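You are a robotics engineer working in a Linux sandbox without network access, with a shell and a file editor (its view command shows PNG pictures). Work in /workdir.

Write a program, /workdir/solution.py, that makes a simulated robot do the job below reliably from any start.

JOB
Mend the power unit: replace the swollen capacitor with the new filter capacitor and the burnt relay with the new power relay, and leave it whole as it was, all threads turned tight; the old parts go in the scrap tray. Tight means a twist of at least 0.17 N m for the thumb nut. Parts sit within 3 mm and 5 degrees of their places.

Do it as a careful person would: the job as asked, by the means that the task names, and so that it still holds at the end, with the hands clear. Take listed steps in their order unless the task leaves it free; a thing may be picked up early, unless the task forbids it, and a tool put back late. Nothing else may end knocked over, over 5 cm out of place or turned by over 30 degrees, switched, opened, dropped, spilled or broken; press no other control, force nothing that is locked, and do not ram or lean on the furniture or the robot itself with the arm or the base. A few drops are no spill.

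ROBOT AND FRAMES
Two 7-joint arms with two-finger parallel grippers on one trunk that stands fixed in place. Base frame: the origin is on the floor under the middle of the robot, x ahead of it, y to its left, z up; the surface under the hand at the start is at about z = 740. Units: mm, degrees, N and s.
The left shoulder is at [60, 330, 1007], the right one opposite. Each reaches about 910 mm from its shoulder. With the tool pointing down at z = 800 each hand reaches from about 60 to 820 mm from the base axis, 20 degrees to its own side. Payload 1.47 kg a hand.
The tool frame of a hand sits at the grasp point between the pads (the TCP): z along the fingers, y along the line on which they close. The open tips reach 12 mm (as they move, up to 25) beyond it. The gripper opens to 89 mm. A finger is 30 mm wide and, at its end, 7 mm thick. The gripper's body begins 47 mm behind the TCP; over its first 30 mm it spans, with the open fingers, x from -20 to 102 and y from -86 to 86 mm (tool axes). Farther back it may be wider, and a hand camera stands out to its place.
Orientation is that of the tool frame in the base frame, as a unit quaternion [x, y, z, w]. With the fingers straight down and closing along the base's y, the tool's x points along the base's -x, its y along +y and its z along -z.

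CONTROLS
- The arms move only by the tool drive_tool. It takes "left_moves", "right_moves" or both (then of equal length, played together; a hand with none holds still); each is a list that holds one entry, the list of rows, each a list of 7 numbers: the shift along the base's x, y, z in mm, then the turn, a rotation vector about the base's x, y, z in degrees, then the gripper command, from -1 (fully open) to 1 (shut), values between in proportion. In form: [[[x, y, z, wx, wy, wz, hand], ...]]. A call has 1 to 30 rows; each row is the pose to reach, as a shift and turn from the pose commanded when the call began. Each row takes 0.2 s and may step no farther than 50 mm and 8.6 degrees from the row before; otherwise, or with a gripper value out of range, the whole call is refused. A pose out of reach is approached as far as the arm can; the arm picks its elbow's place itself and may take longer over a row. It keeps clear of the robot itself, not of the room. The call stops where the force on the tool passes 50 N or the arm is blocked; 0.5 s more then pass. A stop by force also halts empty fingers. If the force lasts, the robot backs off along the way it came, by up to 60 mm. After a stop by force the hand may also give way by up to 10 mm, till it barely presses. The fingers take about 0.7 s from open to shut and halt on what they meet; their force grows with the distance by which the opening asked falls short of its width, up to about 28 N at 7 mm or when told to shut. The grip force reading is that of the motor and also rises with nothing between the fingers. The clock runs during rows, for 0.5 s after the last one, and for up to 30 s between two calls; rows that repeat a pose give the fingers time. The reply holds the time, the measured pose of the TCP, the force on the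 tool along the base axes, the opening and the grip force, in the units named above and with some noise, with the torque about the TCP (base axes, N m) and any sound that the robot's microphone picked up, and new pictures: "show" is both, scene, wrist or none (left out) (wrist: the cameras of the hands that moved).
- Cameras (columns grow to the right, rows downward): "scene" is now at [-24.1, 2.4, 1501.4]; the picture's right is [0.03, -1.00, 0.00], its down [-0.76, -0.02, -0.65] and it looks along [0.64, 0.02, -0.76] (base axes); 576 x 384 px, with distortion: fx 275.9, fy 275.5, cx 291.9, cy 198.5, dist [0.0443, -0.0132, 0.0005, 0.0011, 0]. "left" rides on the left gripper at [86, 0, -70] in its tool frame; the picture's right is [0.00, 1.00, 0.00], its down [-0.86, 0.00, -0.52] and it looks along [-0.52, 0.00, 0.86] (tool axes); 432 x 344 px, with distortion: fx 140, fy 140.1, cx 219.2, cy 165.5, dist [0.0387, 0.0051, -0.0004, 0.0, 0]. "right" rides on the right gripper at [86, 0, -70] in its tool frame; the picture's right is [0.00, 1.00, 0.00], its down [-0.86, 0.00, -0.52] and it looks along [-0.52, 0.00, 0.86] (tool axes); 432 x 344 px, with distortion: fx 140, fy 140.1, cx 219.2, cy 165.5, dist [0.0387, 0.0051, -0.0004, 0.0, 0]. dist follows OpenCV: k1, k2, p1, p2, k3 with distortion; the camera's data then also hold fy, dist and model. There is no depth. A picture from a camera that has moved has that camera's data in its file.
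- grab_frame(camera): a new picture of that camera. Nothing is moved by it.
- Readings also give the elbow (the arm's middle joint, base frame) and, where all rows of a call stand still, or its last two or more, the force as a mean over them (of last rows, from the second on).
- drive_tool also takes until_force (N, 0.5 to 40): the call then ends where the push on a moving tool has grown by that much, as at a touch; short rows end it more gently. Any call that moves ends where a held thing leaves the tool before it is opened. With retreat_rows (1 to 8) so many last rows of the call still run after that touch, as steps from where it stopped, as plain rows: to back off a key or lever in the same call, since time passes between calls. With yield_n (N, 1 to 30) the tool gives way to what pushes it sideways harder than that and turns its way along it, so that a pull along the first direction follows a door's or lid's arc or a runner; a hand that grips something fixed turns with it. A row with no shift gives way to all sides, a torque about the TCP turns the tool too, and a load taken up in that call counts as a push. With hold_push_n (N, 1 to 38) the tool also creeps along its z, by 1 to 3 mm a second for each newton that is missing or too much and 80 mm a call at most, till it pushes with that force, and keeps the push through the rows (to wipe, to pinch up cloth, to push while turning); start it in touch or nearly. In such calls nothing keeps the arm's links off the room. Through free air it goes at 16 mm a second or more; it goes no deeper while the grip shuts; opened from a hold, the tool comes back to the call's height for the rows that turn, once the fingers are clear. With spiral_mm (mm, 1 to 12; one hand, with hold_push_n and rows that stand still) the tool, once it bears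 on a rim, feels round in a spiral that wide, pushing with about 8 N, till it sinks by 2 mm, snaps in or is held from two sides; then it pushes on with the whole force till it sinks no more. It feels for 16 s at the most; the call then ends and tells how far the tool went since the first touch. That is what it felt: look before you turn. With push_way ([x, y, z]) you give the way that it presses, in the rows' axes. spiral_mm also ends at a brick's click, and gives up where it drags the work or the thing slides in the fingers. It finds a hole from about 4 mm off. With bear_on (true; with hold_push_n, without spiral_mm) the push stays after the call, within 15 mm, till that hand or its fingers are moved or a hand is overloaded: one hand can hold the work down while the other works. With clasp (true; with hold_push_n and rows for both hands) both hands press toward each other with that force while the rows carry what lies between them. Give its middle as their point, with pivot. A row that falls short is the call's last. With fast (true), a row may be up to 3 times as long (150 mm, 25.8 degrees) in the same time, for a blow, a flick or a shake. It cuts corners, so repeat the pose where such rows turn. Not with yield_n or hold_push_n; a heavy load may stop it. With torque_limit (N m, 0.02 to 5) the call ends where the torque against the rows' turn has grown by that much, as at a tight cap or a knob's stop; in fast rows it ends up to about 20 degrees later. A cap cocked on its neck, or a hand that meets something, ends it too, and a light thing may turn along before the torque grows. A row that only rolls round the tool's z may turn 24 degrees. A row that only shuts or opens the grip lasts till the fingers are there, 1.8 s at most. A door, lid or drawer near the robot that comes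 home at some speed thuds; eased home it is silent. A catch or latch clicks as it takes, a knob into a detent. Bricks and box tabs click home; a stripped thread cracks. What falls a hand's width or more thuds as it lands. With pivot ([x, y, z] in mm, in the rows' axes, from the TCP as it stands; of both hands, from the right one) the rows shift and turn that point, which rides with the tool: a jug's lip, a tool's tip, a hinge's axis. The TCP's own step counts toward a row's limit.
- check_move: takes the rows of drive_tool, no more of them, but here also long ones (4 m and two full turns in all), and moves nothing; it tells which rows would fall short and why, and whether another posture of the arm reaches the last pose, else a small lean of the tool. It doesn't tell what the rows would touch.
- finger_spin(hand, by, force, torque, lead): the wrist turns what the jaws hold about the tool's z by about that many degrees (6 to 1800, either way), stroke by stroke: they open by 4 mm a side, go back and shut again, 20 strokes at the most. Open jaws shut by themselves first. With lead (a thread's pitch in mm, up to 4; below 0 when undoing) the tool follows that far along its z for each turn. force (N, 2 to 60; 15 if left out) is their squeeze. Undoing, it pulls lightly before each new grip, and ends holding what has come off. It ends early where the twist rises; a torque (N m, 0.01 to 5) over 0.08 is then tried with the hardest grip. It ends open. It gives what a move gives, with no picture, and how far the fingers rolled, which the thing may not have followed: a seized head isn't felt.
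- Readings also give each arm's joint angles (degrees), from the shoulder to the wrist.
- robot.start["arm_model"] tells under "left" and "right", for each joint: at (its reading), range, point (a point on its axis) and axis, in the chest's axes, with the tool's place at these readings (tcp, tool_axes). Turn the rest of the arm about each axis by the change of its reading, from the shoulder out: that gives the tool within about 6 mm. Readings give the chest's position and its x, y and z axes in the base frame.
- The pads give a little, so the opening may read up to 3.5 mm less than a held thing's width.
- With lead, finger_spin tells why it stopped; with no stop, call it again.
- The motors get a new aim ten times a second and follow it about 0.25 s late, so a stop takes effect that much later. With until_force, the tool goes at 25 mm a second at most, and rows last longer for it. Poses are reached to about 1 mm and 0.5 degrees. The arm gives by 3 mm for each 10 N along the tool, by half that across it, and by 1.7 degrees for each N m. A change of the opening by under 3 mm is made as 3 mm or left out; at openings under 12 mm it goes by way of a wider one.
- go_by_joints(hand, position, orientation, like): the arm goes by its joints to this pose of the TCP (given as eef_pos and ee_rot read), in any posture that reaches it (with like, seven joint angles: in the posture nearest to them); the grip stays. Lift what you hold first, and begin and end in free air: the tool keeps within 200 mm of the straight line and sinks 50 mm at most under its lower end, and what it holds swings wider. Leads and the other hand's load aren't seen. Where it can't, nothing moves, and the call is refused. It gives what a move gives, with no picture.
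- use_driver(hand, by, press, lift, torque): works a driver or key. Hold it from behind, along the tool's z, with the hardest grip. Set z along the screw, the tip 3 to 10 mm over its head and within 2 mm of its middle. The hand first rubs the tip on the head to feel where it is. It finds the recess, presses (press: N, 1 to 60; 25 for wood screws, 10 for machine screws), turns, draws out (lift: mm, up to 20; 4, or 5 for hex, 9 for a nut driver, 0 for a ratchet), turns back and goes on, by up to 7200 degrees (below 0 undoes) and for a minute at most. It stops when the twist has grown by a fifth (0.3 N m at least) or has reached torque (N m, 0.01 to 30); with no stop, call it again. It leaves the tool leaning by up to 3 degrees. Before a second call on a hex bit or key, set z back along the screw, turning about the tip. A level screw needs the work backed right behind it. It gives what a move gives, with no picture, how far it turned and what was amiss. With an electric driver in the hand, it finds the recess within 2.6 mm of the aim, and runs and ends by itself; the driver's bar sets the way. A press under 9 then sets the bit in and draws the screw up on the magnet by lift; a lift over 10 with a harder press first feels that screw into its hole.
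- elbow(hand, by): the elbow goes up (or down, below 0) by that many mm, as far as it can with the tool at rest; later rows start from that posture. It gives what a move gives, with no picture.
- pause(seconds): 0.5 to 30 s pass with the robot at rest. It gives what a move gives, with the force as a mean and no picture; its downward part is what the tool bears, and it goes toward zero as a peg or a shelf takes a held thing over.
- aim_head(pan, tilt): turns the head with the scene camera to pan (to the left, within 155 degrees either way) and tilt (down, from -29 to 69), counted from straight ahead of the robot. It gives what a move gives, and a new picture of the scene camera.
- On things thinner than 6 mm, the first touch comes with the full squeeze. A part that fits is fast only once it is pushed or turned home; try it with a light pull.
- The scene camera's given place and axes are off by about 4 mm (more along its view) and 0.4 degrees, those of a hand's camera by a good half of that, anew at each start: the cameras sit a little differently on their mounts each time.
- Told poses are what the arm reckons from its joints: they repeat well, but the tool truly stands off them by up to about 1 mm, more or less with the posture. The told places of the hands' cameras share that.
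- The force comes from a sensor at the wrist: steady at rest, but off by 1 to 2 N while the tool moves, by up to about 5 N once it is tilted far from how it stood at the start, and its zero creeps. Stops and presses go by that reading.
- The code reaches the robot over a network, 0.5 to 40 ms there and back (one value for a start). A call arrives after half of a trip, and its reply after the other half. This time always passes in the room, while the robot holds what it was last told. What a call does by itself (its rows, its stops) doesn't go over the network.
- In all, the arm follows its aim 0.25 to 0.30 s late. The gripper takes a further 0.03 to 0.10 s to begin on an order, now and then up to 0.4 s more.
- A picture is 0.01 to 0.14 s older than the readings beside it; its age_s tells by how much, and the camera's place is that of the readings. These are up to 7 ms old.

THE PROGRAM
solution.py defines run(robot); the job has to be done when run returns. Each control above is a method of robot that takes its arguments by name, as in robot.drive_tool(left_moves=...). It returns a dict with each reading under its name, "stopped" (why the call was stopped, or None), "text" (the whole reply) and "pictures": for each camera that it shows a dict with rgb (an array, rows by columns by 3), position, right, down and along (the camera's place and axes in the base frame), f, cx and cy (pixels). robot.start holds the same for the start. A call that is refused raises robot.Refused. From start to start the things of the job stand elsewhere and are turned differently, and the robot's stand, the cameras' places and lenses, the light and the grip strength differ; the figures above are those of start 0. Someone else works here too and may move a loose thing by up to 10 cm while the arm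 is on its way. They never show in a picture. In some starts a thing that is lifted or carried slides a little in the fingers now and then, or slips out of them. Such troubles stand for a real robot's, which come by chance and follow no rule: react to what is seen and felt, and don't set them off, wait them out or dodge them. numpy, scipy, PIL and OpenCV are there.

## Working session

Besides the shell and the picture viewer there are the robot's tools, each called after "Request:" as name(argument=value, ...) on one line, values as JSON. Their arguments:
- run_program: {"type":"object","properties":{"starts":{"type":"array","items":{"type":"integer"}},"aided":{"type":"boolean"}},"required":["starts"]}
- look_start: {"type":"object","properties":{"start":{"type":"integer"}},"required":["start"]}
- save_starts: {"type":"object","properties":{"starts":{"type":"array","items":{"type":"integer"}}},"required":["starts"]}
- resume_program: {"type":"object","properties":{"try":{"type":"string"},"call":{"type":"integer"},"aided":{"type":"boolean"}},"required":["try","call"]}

Start 0 reads:
time_s: 0.0
left_eef_pos: [405.5, 222.3, 1100.7]
left_ee_rot: [0.0, 1.0, 0.0, 0.0]
left_force: [0.0, 0.0, 0.0]
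left_ft_torque: [0.0, 0.0, 0.0]
left_width: 88.7
left_gripper_force: 0.1
left_joint angles: [23.5, -22.2, -4.9, 116.8, -1.9, 85.4, -160.8]
left_elbow: [5.0, 359.1, 1297.9]
right_eef_pos: [379.6, -96.2, 1095.5]
right_ee_rot: [0.0, 1.0, 0.0, 0.0]
right_force: [0.0, 0.0, 0.0]
right_ft_torque: [0.0, 0.0, 0.0]
right_width: 88.7
right_gripper_force: 0.1
right_joint angles: [46.2, -16.0, -8.4, 112.1, -2.3, 83.7, -141.6]
right_elbow: [44.0, -357.9, 1302.9]
chest position: [-0.0, 0.0, 1006.9]
chest axes: [[1.0, 0.0, 0.0], [0.0, 1.0, 0.0], [0.0, 0.0, 1.0]]
head pan, tilt: [1.8, 49.8]
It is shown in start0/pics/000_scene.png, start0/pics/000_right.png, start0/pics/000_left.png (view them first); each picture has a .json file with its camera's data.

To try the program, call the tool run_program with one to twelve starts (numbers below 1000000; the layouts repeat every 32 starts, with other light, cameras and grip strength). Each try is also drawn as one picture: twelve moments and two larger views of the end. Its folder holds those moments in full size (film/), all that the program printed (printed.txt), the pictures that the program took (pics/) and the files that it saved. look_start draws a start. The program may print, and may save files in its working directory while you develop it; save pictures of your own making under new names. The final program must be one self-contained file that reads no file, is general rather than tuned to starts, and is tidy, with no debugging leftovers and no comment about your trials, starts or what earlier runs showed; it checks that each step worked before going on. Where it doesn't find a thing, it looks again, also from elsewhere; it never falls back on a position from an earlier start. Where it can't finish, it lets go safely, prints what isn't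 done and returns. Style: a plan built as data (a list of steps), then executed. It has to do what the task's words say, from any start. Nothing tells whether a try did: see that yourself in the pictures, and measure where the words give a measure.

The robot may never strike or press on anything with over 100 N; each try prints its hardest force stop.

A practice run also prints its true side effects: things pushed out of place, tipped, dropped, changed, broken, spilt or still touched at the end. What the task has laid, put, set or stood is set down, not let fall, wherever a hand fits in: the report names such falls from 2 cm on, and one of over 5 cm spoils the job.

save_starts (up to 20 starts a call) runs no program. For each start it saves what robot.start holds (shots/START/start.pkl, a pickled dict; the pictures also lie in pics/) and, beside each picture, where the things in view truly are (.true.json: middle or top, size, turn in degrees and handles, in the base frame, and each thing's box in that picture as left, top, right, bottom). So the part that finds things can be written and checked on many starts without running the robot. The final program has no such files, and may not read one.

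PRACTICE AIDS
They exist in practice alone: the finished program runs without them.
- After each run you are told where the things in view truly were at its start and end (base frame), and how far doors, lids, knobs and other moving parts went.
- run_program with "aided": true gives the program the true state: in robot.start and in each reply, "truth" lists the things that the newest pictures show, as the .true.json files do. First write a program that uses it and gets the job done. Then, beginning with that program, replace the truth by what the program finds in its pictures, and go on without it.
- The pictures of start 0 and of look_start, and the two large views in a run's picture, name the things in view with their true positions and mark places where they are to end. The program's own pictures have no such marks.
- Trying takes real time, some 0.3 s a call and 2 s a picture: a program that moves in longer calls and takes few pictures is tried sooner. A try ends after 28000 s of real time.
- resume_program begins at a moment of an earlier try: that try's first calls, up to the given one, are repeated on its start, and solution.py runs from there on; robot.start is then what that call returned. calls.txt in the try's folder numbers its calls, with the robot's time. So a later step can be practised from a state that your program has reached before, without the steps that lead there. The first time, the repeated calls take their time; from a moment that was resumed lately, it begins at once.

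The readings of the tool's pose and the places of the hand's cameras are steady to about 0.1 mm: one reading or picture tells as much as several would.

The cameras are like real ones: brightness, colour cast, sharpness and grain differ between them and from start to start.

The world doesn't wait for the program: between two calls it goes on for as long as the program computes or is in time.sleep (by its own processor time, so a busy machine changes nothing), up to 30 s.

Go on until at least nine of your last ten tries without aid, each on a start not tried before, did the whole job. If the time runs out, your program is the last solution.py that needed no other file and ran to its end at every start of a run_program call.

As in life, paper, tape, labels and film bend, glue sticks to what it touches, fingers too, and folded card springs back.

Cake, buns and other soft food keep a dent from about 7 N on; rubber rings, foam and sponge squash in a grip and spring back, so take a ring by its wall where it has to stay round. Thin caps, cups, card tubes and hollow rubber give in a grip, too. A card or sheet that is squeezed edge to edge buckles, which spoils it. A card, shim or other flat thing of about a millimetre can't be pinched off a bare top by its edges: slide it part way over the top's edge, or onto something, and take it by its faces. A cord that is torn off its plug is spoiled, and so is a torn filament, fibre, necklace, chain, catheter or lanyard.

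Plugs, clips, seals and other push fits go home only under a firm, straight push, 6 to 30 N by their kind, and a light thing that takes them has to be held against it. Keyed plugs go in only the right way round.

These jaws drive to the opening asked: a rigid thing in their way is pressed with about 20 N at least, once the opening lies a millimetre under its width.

```bash
cd /workdir; ls -laR . | head -50; cat start0/pics/*.json; nproc; free -g; python3 -c "import cv2,scipy,numpy;print(cv2.__version__,scipy.__version__,numpy.__version__)"; pip list 2>/dev/null
```

```text
.:
total 16
drwxr-xr-x  4 agent agent 4096 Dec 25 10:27 .
drwxr-xr-x 22 root  root  4096 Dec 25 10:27 ..
drwxr-xr-x  2 agent agent 4096 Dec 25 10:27 pics
drwxr-xr-x  3 agent agent 4096 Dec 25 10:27 start0

./pics:
total 8
drwxr-xr-x 2 agent agent 4096 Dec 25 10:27 .
drwxr-xr-x 4 agent agent 4096 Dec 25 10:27 ..

./start0:
total 12
drwxr-xr-x 3 agent agent 4096 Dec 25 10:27 .
drwxr-xr-x 4 agent agent 4096 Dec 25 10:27 ..
drwxr-xr-x 2 agent agent 4096 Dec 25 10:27 pics

./start0/pics:
total 772
drwxr-xr-x 2 agent agent   4096 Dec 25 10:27 .
drwxr-xr-x 3 agent agent   4096 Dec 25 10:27 ..
-rw-r--r-- 1 agent agent    266 Jan  1  1970 000_left.json
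-rw-r--r-- 1 agent agent 231312 Jan  1  1970 000_left.png
-rw-r--r-- 1 agent agent    266 Jan  1  1970 000_right.json
-rw-r--r-- 1 agent agent 218107 Jan  1  1970 000_right.png
-rw-r--r-- 1 agent agent    272 Jan  1  1970 000_scene.json
-rw-r--r-- 1 agent agent 312443 Jan  1  1970 000_scene.png
{"position": [320.3, 222.9, 1170.4], "right": [0.0006, 1.0, 0.0014], "down": [0.856, -0.0012, 0.5168], "along": [0.5168, 0.0009, -0.856], "f": 140.0, "cx": 219.2, "cy": 165.5, "fy": 140.1, "dist": [0.0387, 0.0051, -0.0004, 0.0, 0], "model": "radial", "age_s": 0.029}{"position": [293.2, -97.6, 1165.3], "right": [0.0008, 1.0, 0.0008], "down": [0.856, -0.0012, 0.5171], "along": [0.5171, 0.0003, -0.856], "f": 140.0, "cx": 219.2, "cy": 165.5, "fy": 140.1, "dist": [0.0387, 0.0051, -0.0004, 0.0, 0], "model": "radial", "age_s": 0.013}{"position": [-24.1, 2.4, 1501.4], "right": [0.0312, -0.9995, 0.0], "down": [-0.7638, -0.0239, -0.6451], "along": [0.6448, 0.0201, -0.7641], "f": 275.9, "cx": 291.9, "cy": 198.5, "fy": 275.5, "dist": [0.0443, -0.0132, 0.0005, 0.0011, 0], "model": "radial", "age_s": 0.017}2
               total        used        free      shared  buff/cache   available
Mem:               3           0           3           0           0           3
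Swap:              0           0           0
4.12.0 1.16.1 2.3.5
```

View /workdir/start0/pics/000_scene.png

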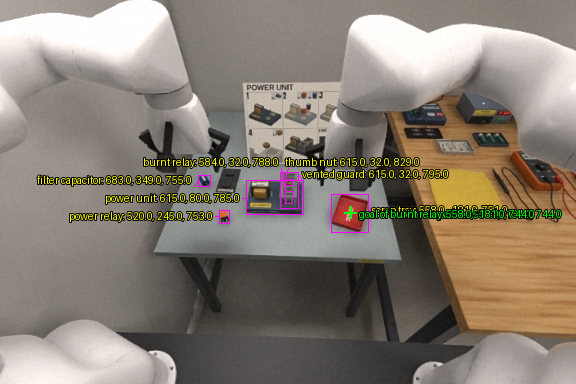

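View /workdir/start0/pics/000_right.png

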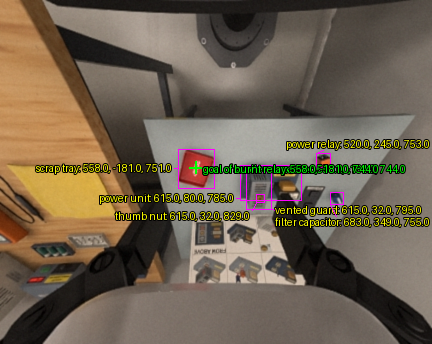

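View /workdir/start0/pics/000_left.png

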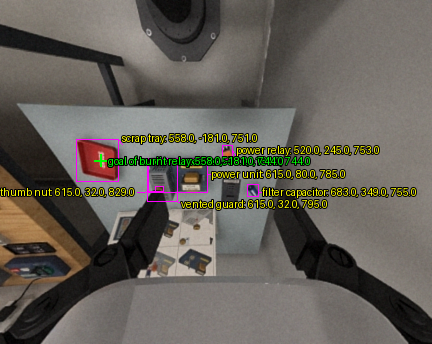

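Request:
save_starts(starts=[0,1,2,3,4,5,6,7,8,9,10,11,12,13,14,15])

```text
shots/0: start.pkl, pics/000_scene.true.json, pics/000_right.true.json, pics/000_left.true.json
shots/1: start.pkl, pics/000_scene.true.json, pics/000_right.true.json, pics/000_left.true.json
shots/2: start.pkl, pics/000_scene.true.json, pics/000_right.true.json, pics/000_left.true.json
shots/3: start.pkl, pics/000_scene.true.json, pics/000_right.true.json, pics/000_left.true.json
shots/4: start.pkl, pics/000_scene.true.json, pics/000_right.true.json, pics/000_left.true.json
shots/5: start.pkl, pics/000_scene.true.json, pics/000_right.true.json, pics/000_left.true.json
shots/6: start.pkl, pics/000_scene.true.json, pics/000_right.true.json, pics/000_left.true.json
shots/7: start.pkl, pics/000_scene.true.json, pics/000_right.true.json, pics/000_left.true.json
shots/8: start.pkl, pics/000_scene.true.json, pics/000_right.true.json, pics/000_left.true.json
shots/9: start.pkl, pics/000_scene.true.json, pics/000_right.true.json, pics/000_left.true.json
shots/10: start.pkl, pics/000_scene.true.json, pics/000_right.true.json, pics/000_left.true.json
shots/11: start.pkl, pics/000_scene.true.json, pics/000_right.true.json, pics/000_left.true.json
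shots/12: start.pkl, pics/000_scene.true.json, pics/000_right.true.json, pics/000_left.true.json
shots/13: start.pkl, pics/000_scene.true.json, pics/000_right.true.json, pics/000_left.true.json
shots/14: start.pkl, pics/000_scene.true.json, pics/000_right.true.json, pics/000_left.true.json
shots/15: start.pkl, pics/000_scene.true.json, pics/000_right.true.json, pics/000_left.true.json
```

Request:
save_starts(starts=[16,17,18,19,20,21,22,23,24,25,26,27,28,29,30,31])

```text
shots/16: start.pkl, pics/000_scene.true.json, pics/000_right.true.json, pics/000_left.true.json
shots/17: start.pkl, pics/000_scene.true.json, pics/000_right.true.json, pics/000_left.true.json
shots/18: start.pkl, pics/000_scene.true.json, pics/000_right.true.json, pics/000_left.true.json
shots/19: start.pkl, pics/000_scene.true.json, pics/000_right.true.json, pics/000_left.true.json
shots/20: start.pkl, pics/000_scene.true.json, pics/000_right.true.json, pics/000_left.true.json
shots/21: start.pkl, pics/000_scene.true.json, pics/000_right.true.json, pics/000_left.true.json
shots/22: start.pkl, pics/000_scene.true.json, pics/000_right.true.json, pics/000_left.true.json
shots/23: start.pkl, pics/000_scene.true.json, pics/000_right.true.json, pics/000_left.true.json
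shots/24: start.pkl, pics/000_scene.true.json, pics/000_right.true.json, pics/000_left.true.json
shots/25: start.pkl, pics/000_scene.true.json, pics/000_right.true.json, pics/000_left.true.json
shots/26: start.pkl, pics/000_scene.true.json, pics/000_right.true.json, pics/000_left.true.json
shots/27: start.pkl, pics/000_scene.true.json, pics/000_right.true.json, pics/000_left.true.json
shots/28: start.pkl, pics/000_scene.true.json, pics/000_right.true.json, pics/000_left.true.json
shots/29: start.pkl, pics/000_scene.true.json, pics/000_right.true.json, pics/000_left.true.json
shots/30: start.pkl, pics/000_scene.true.json, pics/000_right.true.json, pics/000_left.true.json
shots/31: start.pkl, pics/000_scene.true.json, pics/000_right.true.json, pics/000_left.true.json
```

```bash
cd /workdir; ls -R shots/0; cat shots/0/pics/000_scene.true.json; echo; python3 -c "
import pickle,pprint
d=pickle.load(open('shots/0/start.pkl','rb'))
for k,v in d.items():
    if k=='pictures':
        for c,p in v.items():
            print(c,{a:(b if a!='rgb' else b.shape) for a,b in p.items()})
    else: print(k,repr(v))
"
```

```text
shots/0:
pics
start.pkl

shots/0/pics:
000_left.json
000_left.png
000_left.true.json
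000_right.json
000_right.png
000_right.true.json
000_scene.json
000_scene.png
000_scene.true.json
{"time_s": 0.0, "things": [{"name": "vented guard", "centre": [615.0, 32.0, 795.0], "size": [56.0, 116.0, 56.0], "yaw": -90.0, "tilt": 0, "foot_top_z": [767.0, 823.0], "box": [280, 172, 298, 208]}, {"name": "filter capacitor", "centre": [683.0, 349.0, 755.0], "size": [30.0, 30.0, 44.0], "yaw": -145.0, "tilt": 90, "foot_top_z": [740.0, 770.0], "box": [198, 175, 210, 186]}, {"name": "power relay", "centre": [520.0, 245.0, 753.0], "size": [26.0, 26.0, 38.0], "yaw": -159.0, "tilt": 90, "foot_top_z": [740.0, 766.0], "box": [219, 210, 229, 223]}, {"name": "thumb nut", "centre": [615.0, 32.0, 829.0], "size": [22.0, 22.0, 13.0], "yaw": -90.0, "tilt": 0, "foot_top_z": [823.0, 836.0], "box": [285, 179, 292, 185]}, {"name": "burnt relay", "centre": [584.0, 32.0, 788.0], "size": [26.0, 26.0, 38.0], "yaw": -90.0, "tilt": 0, "foot_top_z": [769.0, 807.0], "box": [285, 191, 292, 203]}, {"name": "psu scrap", "top": [558.0, -181.0, 744.0], "size": [124.0, 94.0], "yaw": -19.0}, {"name": "scrap tray", "centre": [558.0, -181.0, 751.0], "size": [130.0, 100.0, 22.0], "yaw": -19.0, "tilt": 0, "foot_top_z": [740.0, 762.0], "box": [331, 194, 368, 232]}, {"name": "power unit", "centre": [615.0, 80.0, 785.0], "size": [190.0, 134.0, 90.0], "yaw": -90.0, "tilt": 0, "foot_top_z": [740.0, 830.0], "box": [246, 180, 303, 214]}]}
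stopped None
text 'time_s: 0.0\nleft_eef_pos: [405.5, 222.3, 1100.7]\nleft_ee_rot: [0.0, 1.0, 0.0, 0.0]\nleft_force: [0.0, 0.0, 0.0]\nleft_ft_torque: [0.0, 0.0, 0.0]\nleft_width: 88.7\nleft_gripper_force: 0.1\nleft_joint angles: [23.5, -22.2, -4.9, 116.8, -1.9, 85.4, -160.8]\nleft_elbow: [5.0, 359.1, 1297.9]\nright_eef_pos: [379.6, -96.2, 1095.5]\nright_ee_rot: [0.0, 1.0, 0.0, 0.0]\nright_force: [0.0, 0.0, 0.0]\nright_ft_torque: [0.0, 0.0, 0.0]\nright_width: 88.7\nright_gripper_force: 0.1\nright_joint angles: [46.2, -16.0, -8.4, 112.1, -2.3, 83.7, -141.6]\nright_elbow: [44.0, -357.9, 1302.9]\nchest position: [-0.0, 0.0, 1006.9]\nchest axes: [[1.0, 0.0, 0.0], [0.0, 1.0, 0.0], [0.0, 0.0, 1.0]]\nhead pan, tilt: [1.8, 49.8]'
time_s 0.0
left_eef_pos [405.5, 222.3, 1100.7]
left_ee_rot [0.0, 1.0, 0.0, 0.0]
left_force [0.0, 0.0, 0.0]
left_ft_torque [0.0, 0.0, 0.0]
left_width 88.7
left_gripper_force 0.1
left_joint angles [23.5, -22.2, -4.9, 116.8, -1.9, 85.4, -160.8]
left_elbow [5.0, 359.1, 1297.9]
right_eef_pos [379.6, -96.2, 1095.5]
right_ee_rot [0.0, 1.0, 0.0, 0.0]
right_force [0.0, 0.0, 0.0]
right_ft_torque [0.0, 0.0, 0.0]
right_width 88.7
right_gripper_force 0.1
right_joint angles [46.2, -16.0, -8.4, 112.1, -2.3, 83.7, -141.6]
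right_elbow [44.0, -357.9, 1302.9]
chest position [-0.0, 0.0, 1006.9]
chest axes [[1.0, 0.0, 0.0], [0.0, 1.0, 0.0], [0.0, 0.0, 1.0]]
head pan, tilt [1.8, 49.8]
scene {'position': array([ -24.1,    2.4, 1501.4]), 'right': array([ 0.0312, -0.9995,  0.    ]), 'down': array([-0.7638, -0.0239, -0.6451]), 'along': array([ 0.6448,  0.0201, -0.7641]), 'f': 275.9, 'cx': 291.9, 'cy': 198.5, 'fy': 275.5, 'dist': array([ 0.0443, -0.0132,  0.0005,  0.0011,  0.    ]), 'model': 'radial', 'age_s': 0.017, 'rgb': (384, 576, 3)}
right {'position': array([ 293.2,  -97.6, 1165.3]), 'right': array([8.e-04, 1.e+00, 8.e-04]), 'down': array([ 0.856 , -0.0012,  0.5171]), 'along': array([ 5.171e-01,  3.000e-04, -8.560e-01]), 'f': 140.0, 'cx': 219.2, 'cy': 165.5, 'fy': 140.1, 'dist': array([ 0.0387,  0.0051, -0.0004,  0.    ,  0.    ]), 'model': 'radial', 'age_s': 0.013, 'rgb': (344, 432, 3)}
left {'position': array([ 320.3,  222.9, 1170.4]), 'right': array([6.0e-04, 1.0e+00, 1.4e-03]), 'down': array([ 0.856 , -0.0012,  0.5168]), 'along': array([ 0.5168,  0.0009, -0.856 ]), 'f': 140.0, 'cx': 219.2, 'cy': 165.5, 'fy': 140.1, 'dist': array([ 0.0387,  0.0051, -0.0004,  0.    ,  0.    ]), 'model': 'radial', 'age_s': 0.029, 'rgb': (344, 432, 3)}
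arm_model {'left': {'at': [23.53, -22.23, -4.87, 116.8, -1.89, 85.36, -160.82], 'range': [[-175.0, 175.0], [-116.0, 118.0], [-175.0, 175.0], [-3.0, 181.0], [-175.0, 175.0], [-95.0, 178.0], [-175.0, 175.0]], 'point': [[60.0, 330.0, 0.0], [60.0, 330.0, 0.0], [-41.6, 374.3, 271.2], [4.6, 359.0, 291.0], [333.7, 247.2, 340.5], [333.7, 247.2, 340.5], [405.5, 222.3, 243.5]], 'axis': [[0.0, 0.0, -1.0], [0.3993, 0.9168, 0.0], [0.3468, -0.151, -0.9257], [0.3259, 0.9449, -0.0321], [-0.9414, 0.3274, 0.0809], [0.3286, 0.9445, 0.0008], [-0.0001, -0.0008, 1.0]], 'slides': [False, False, False, False, False, False, False], 'tcp': [405.5, 222.4, 93.7], 'tool_axes': [[-1.0, 0.0, -0.0001], [0.0, 1.0, 0.0008], [0.0001, 0.0008, -1.0]]}, 'right': {'at': [46.22, -15.99, -8.43, 112.14, -2.33, 83.66, -141.64], 'range': [[-175.0, 175.0], [-116.0, 118.0], [-175.0, 175.0], [-3.0, 181.0], [-175.0, 175.0], [-95.0, 178.0], [-175.0, 175.0]], 'point': [[60.0, -330.0, 0.0], [60.0, -330.0, 0.0], [4.2, -388.3, 281.7], [44.3, -357.5, 296.0], [319.8, -143.5, 335.3], [319.8, -143.5, 335.3], [379.5, -96.3, 238.3]], 'axis': [[0.0, 0.0, 1.0], [-0.7219, 0.692, 0.0], [-0.1906, -0.1988, 0.9613], [-0.6166, 0.7863, 0.0404], [0.7794, 0.6168, -0.1099], [-0.6206, 0.7841, -0.0001], [0.0004, 0.0003, -1.0]], 'slides': [False, False, False, False, False, False, False], 'tcp': [379.5, -96.2, 88.5], 'tool_axes': [[-1.0, 0.0, -0.0004], [0.0, 1.0, 0.0003], [0.0004, 0.0003, -1.0]]}}
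```

```bash
cd /workdir; python3 -c "
import json,pickle
for s in range(32):
    T={}
    for c in ['scene','left','right']:
        for t in json.load(open(f'shots/{s}/pics/000_{c}.true.json'))['things']:
            T[t['name']]=t
    d=pickle.load(open(f'shots/{s}/start.pkl','rb'))
    print('---',s,d['left_eef_pos'],d['right_eef_pos'],d['chest position'],d['head pan, tilt'])
    for n in sorted(T):
        t=T[n]; print('   ',n,t.get('centre',t.get('top')),t['size'],t['yaw'],t.get('tilt'),t.get('foot_top_z'))
"
```

```text
--- 0 [405.5, 222.3, 1100.7] [379.6, -96.2, 1095.5] [-0.0, 0.0, 1006.9] [1.8, 49.8]
    burnt relay [584.0, 32.0, 788.0] [26.0, 26.0, 38.0] -90.0 0 [769.0, 807.0]
    filter capacitor [683.0, 349.0, 755.0] [30.0, 30.0, 44.0] -145.0 90 [740.0, 770.0]
    power relay [520.0, 245.0, 753.0] [26.0, 26.0, 38.0] -159.0 90 [740.0, 766.0]
    power unit [615.0, 80.0, 785.0] [190.0, 134.0, 90.0] -90.0 0 [740.0, 830.0]
    psu scrap [558.0, -181.0, 744.0] [124.0, 94.0] -19.0 None None
    scrap tray [558.0, -181.0, 751.0] [130.0, 100.0, 22.0] -19.0 0 [740.0, 762.0]
    thumb nut [615.0, 32.0, 829.0] [22.0, 22.0, 13.0] -90.0 0 [823.0, 836.0]
    vented guard [615.0, 32.0, 795.0] [56.0, 116.0, 56.0] -90.0 0 [767.0, 823.0]
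--- 1 [395.1, 241.4, 1077.7] [383.5, -80.9, 1064.6] [0.0, 0.2, 1007.0] [-6.3, 39.1]
    filter capacitor [530.0, 141.0, 755.0] [30.0, 30.0, 44.0] -57.0 90 [740.0, 770.0]
    power relay [673.0, 276.0, 753.0] [26.0, 26.0, 38.0] 155.0 90 [740.0, 766.0]
    power unit [665.0, 130.0, 785.0] [190.0, 134.0, 90.0] -90.0 0 [740.0, 830.0]
    psu scrap [690.0, -87.0, 744.0] [124.0, 94.0] -6.0 None None
    scrap tray [690.0, -87.0, 751.0] [130.0, 100.0, 22.0] -6.0 0 [740.0, 762.0]
    spares holder [631.0, 371.0, 747.0] [72.0, 124.0, 15.0] -82.0 0 [740.0, 755.0]
    thumb nut [665.0, 82.0, 829.0] [22.0, 22.0, 13.0] -90.0 0 [823.0, 836.0]
    vented guard [665.0, 82.0, 795.0] [56.0, 116.0, 56.0] -90.0 0 [767.0, 823.0]
--- 2 [411.2, 213.0, 1085.0] [420.1, -193.8, 1028.9] [0.0, -0.1, 1006.9] [-1.2, 49.8]
    filter capacitor [545.0, 52.0, 755.0] [30.0, 30.0, 44.0] 151.0 90 [740.0, 770.0]Traceback (most recent call last):
  File "<string>", line 11, in <module>
    t=T[n]; print('   ',n,t.get('centre',t.get('top')),t['size'],t['yaw'],t.get('tilt'),t.get('foot_top_z'))
                                                       ~^^^^^^^^
KeyError: 'size'
```

```bash
cd /workdir; mkdir -p v; python3 -c "
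from PIL import Image
for g in range(2):
    W=Image.new('RGB',(4*480,4*330))
    for i in range(16):
        im=Image.open(f'shots/{g*16+i}/pics/000_scene.png').crop((130,60,450,280)).resize((480,330),Image.LANCZOS)
        W.paste(im,((i%4)*480,(i//4)*330))
    W.save(f'v/all{g}.png')
"
```

```text
(no output)
```

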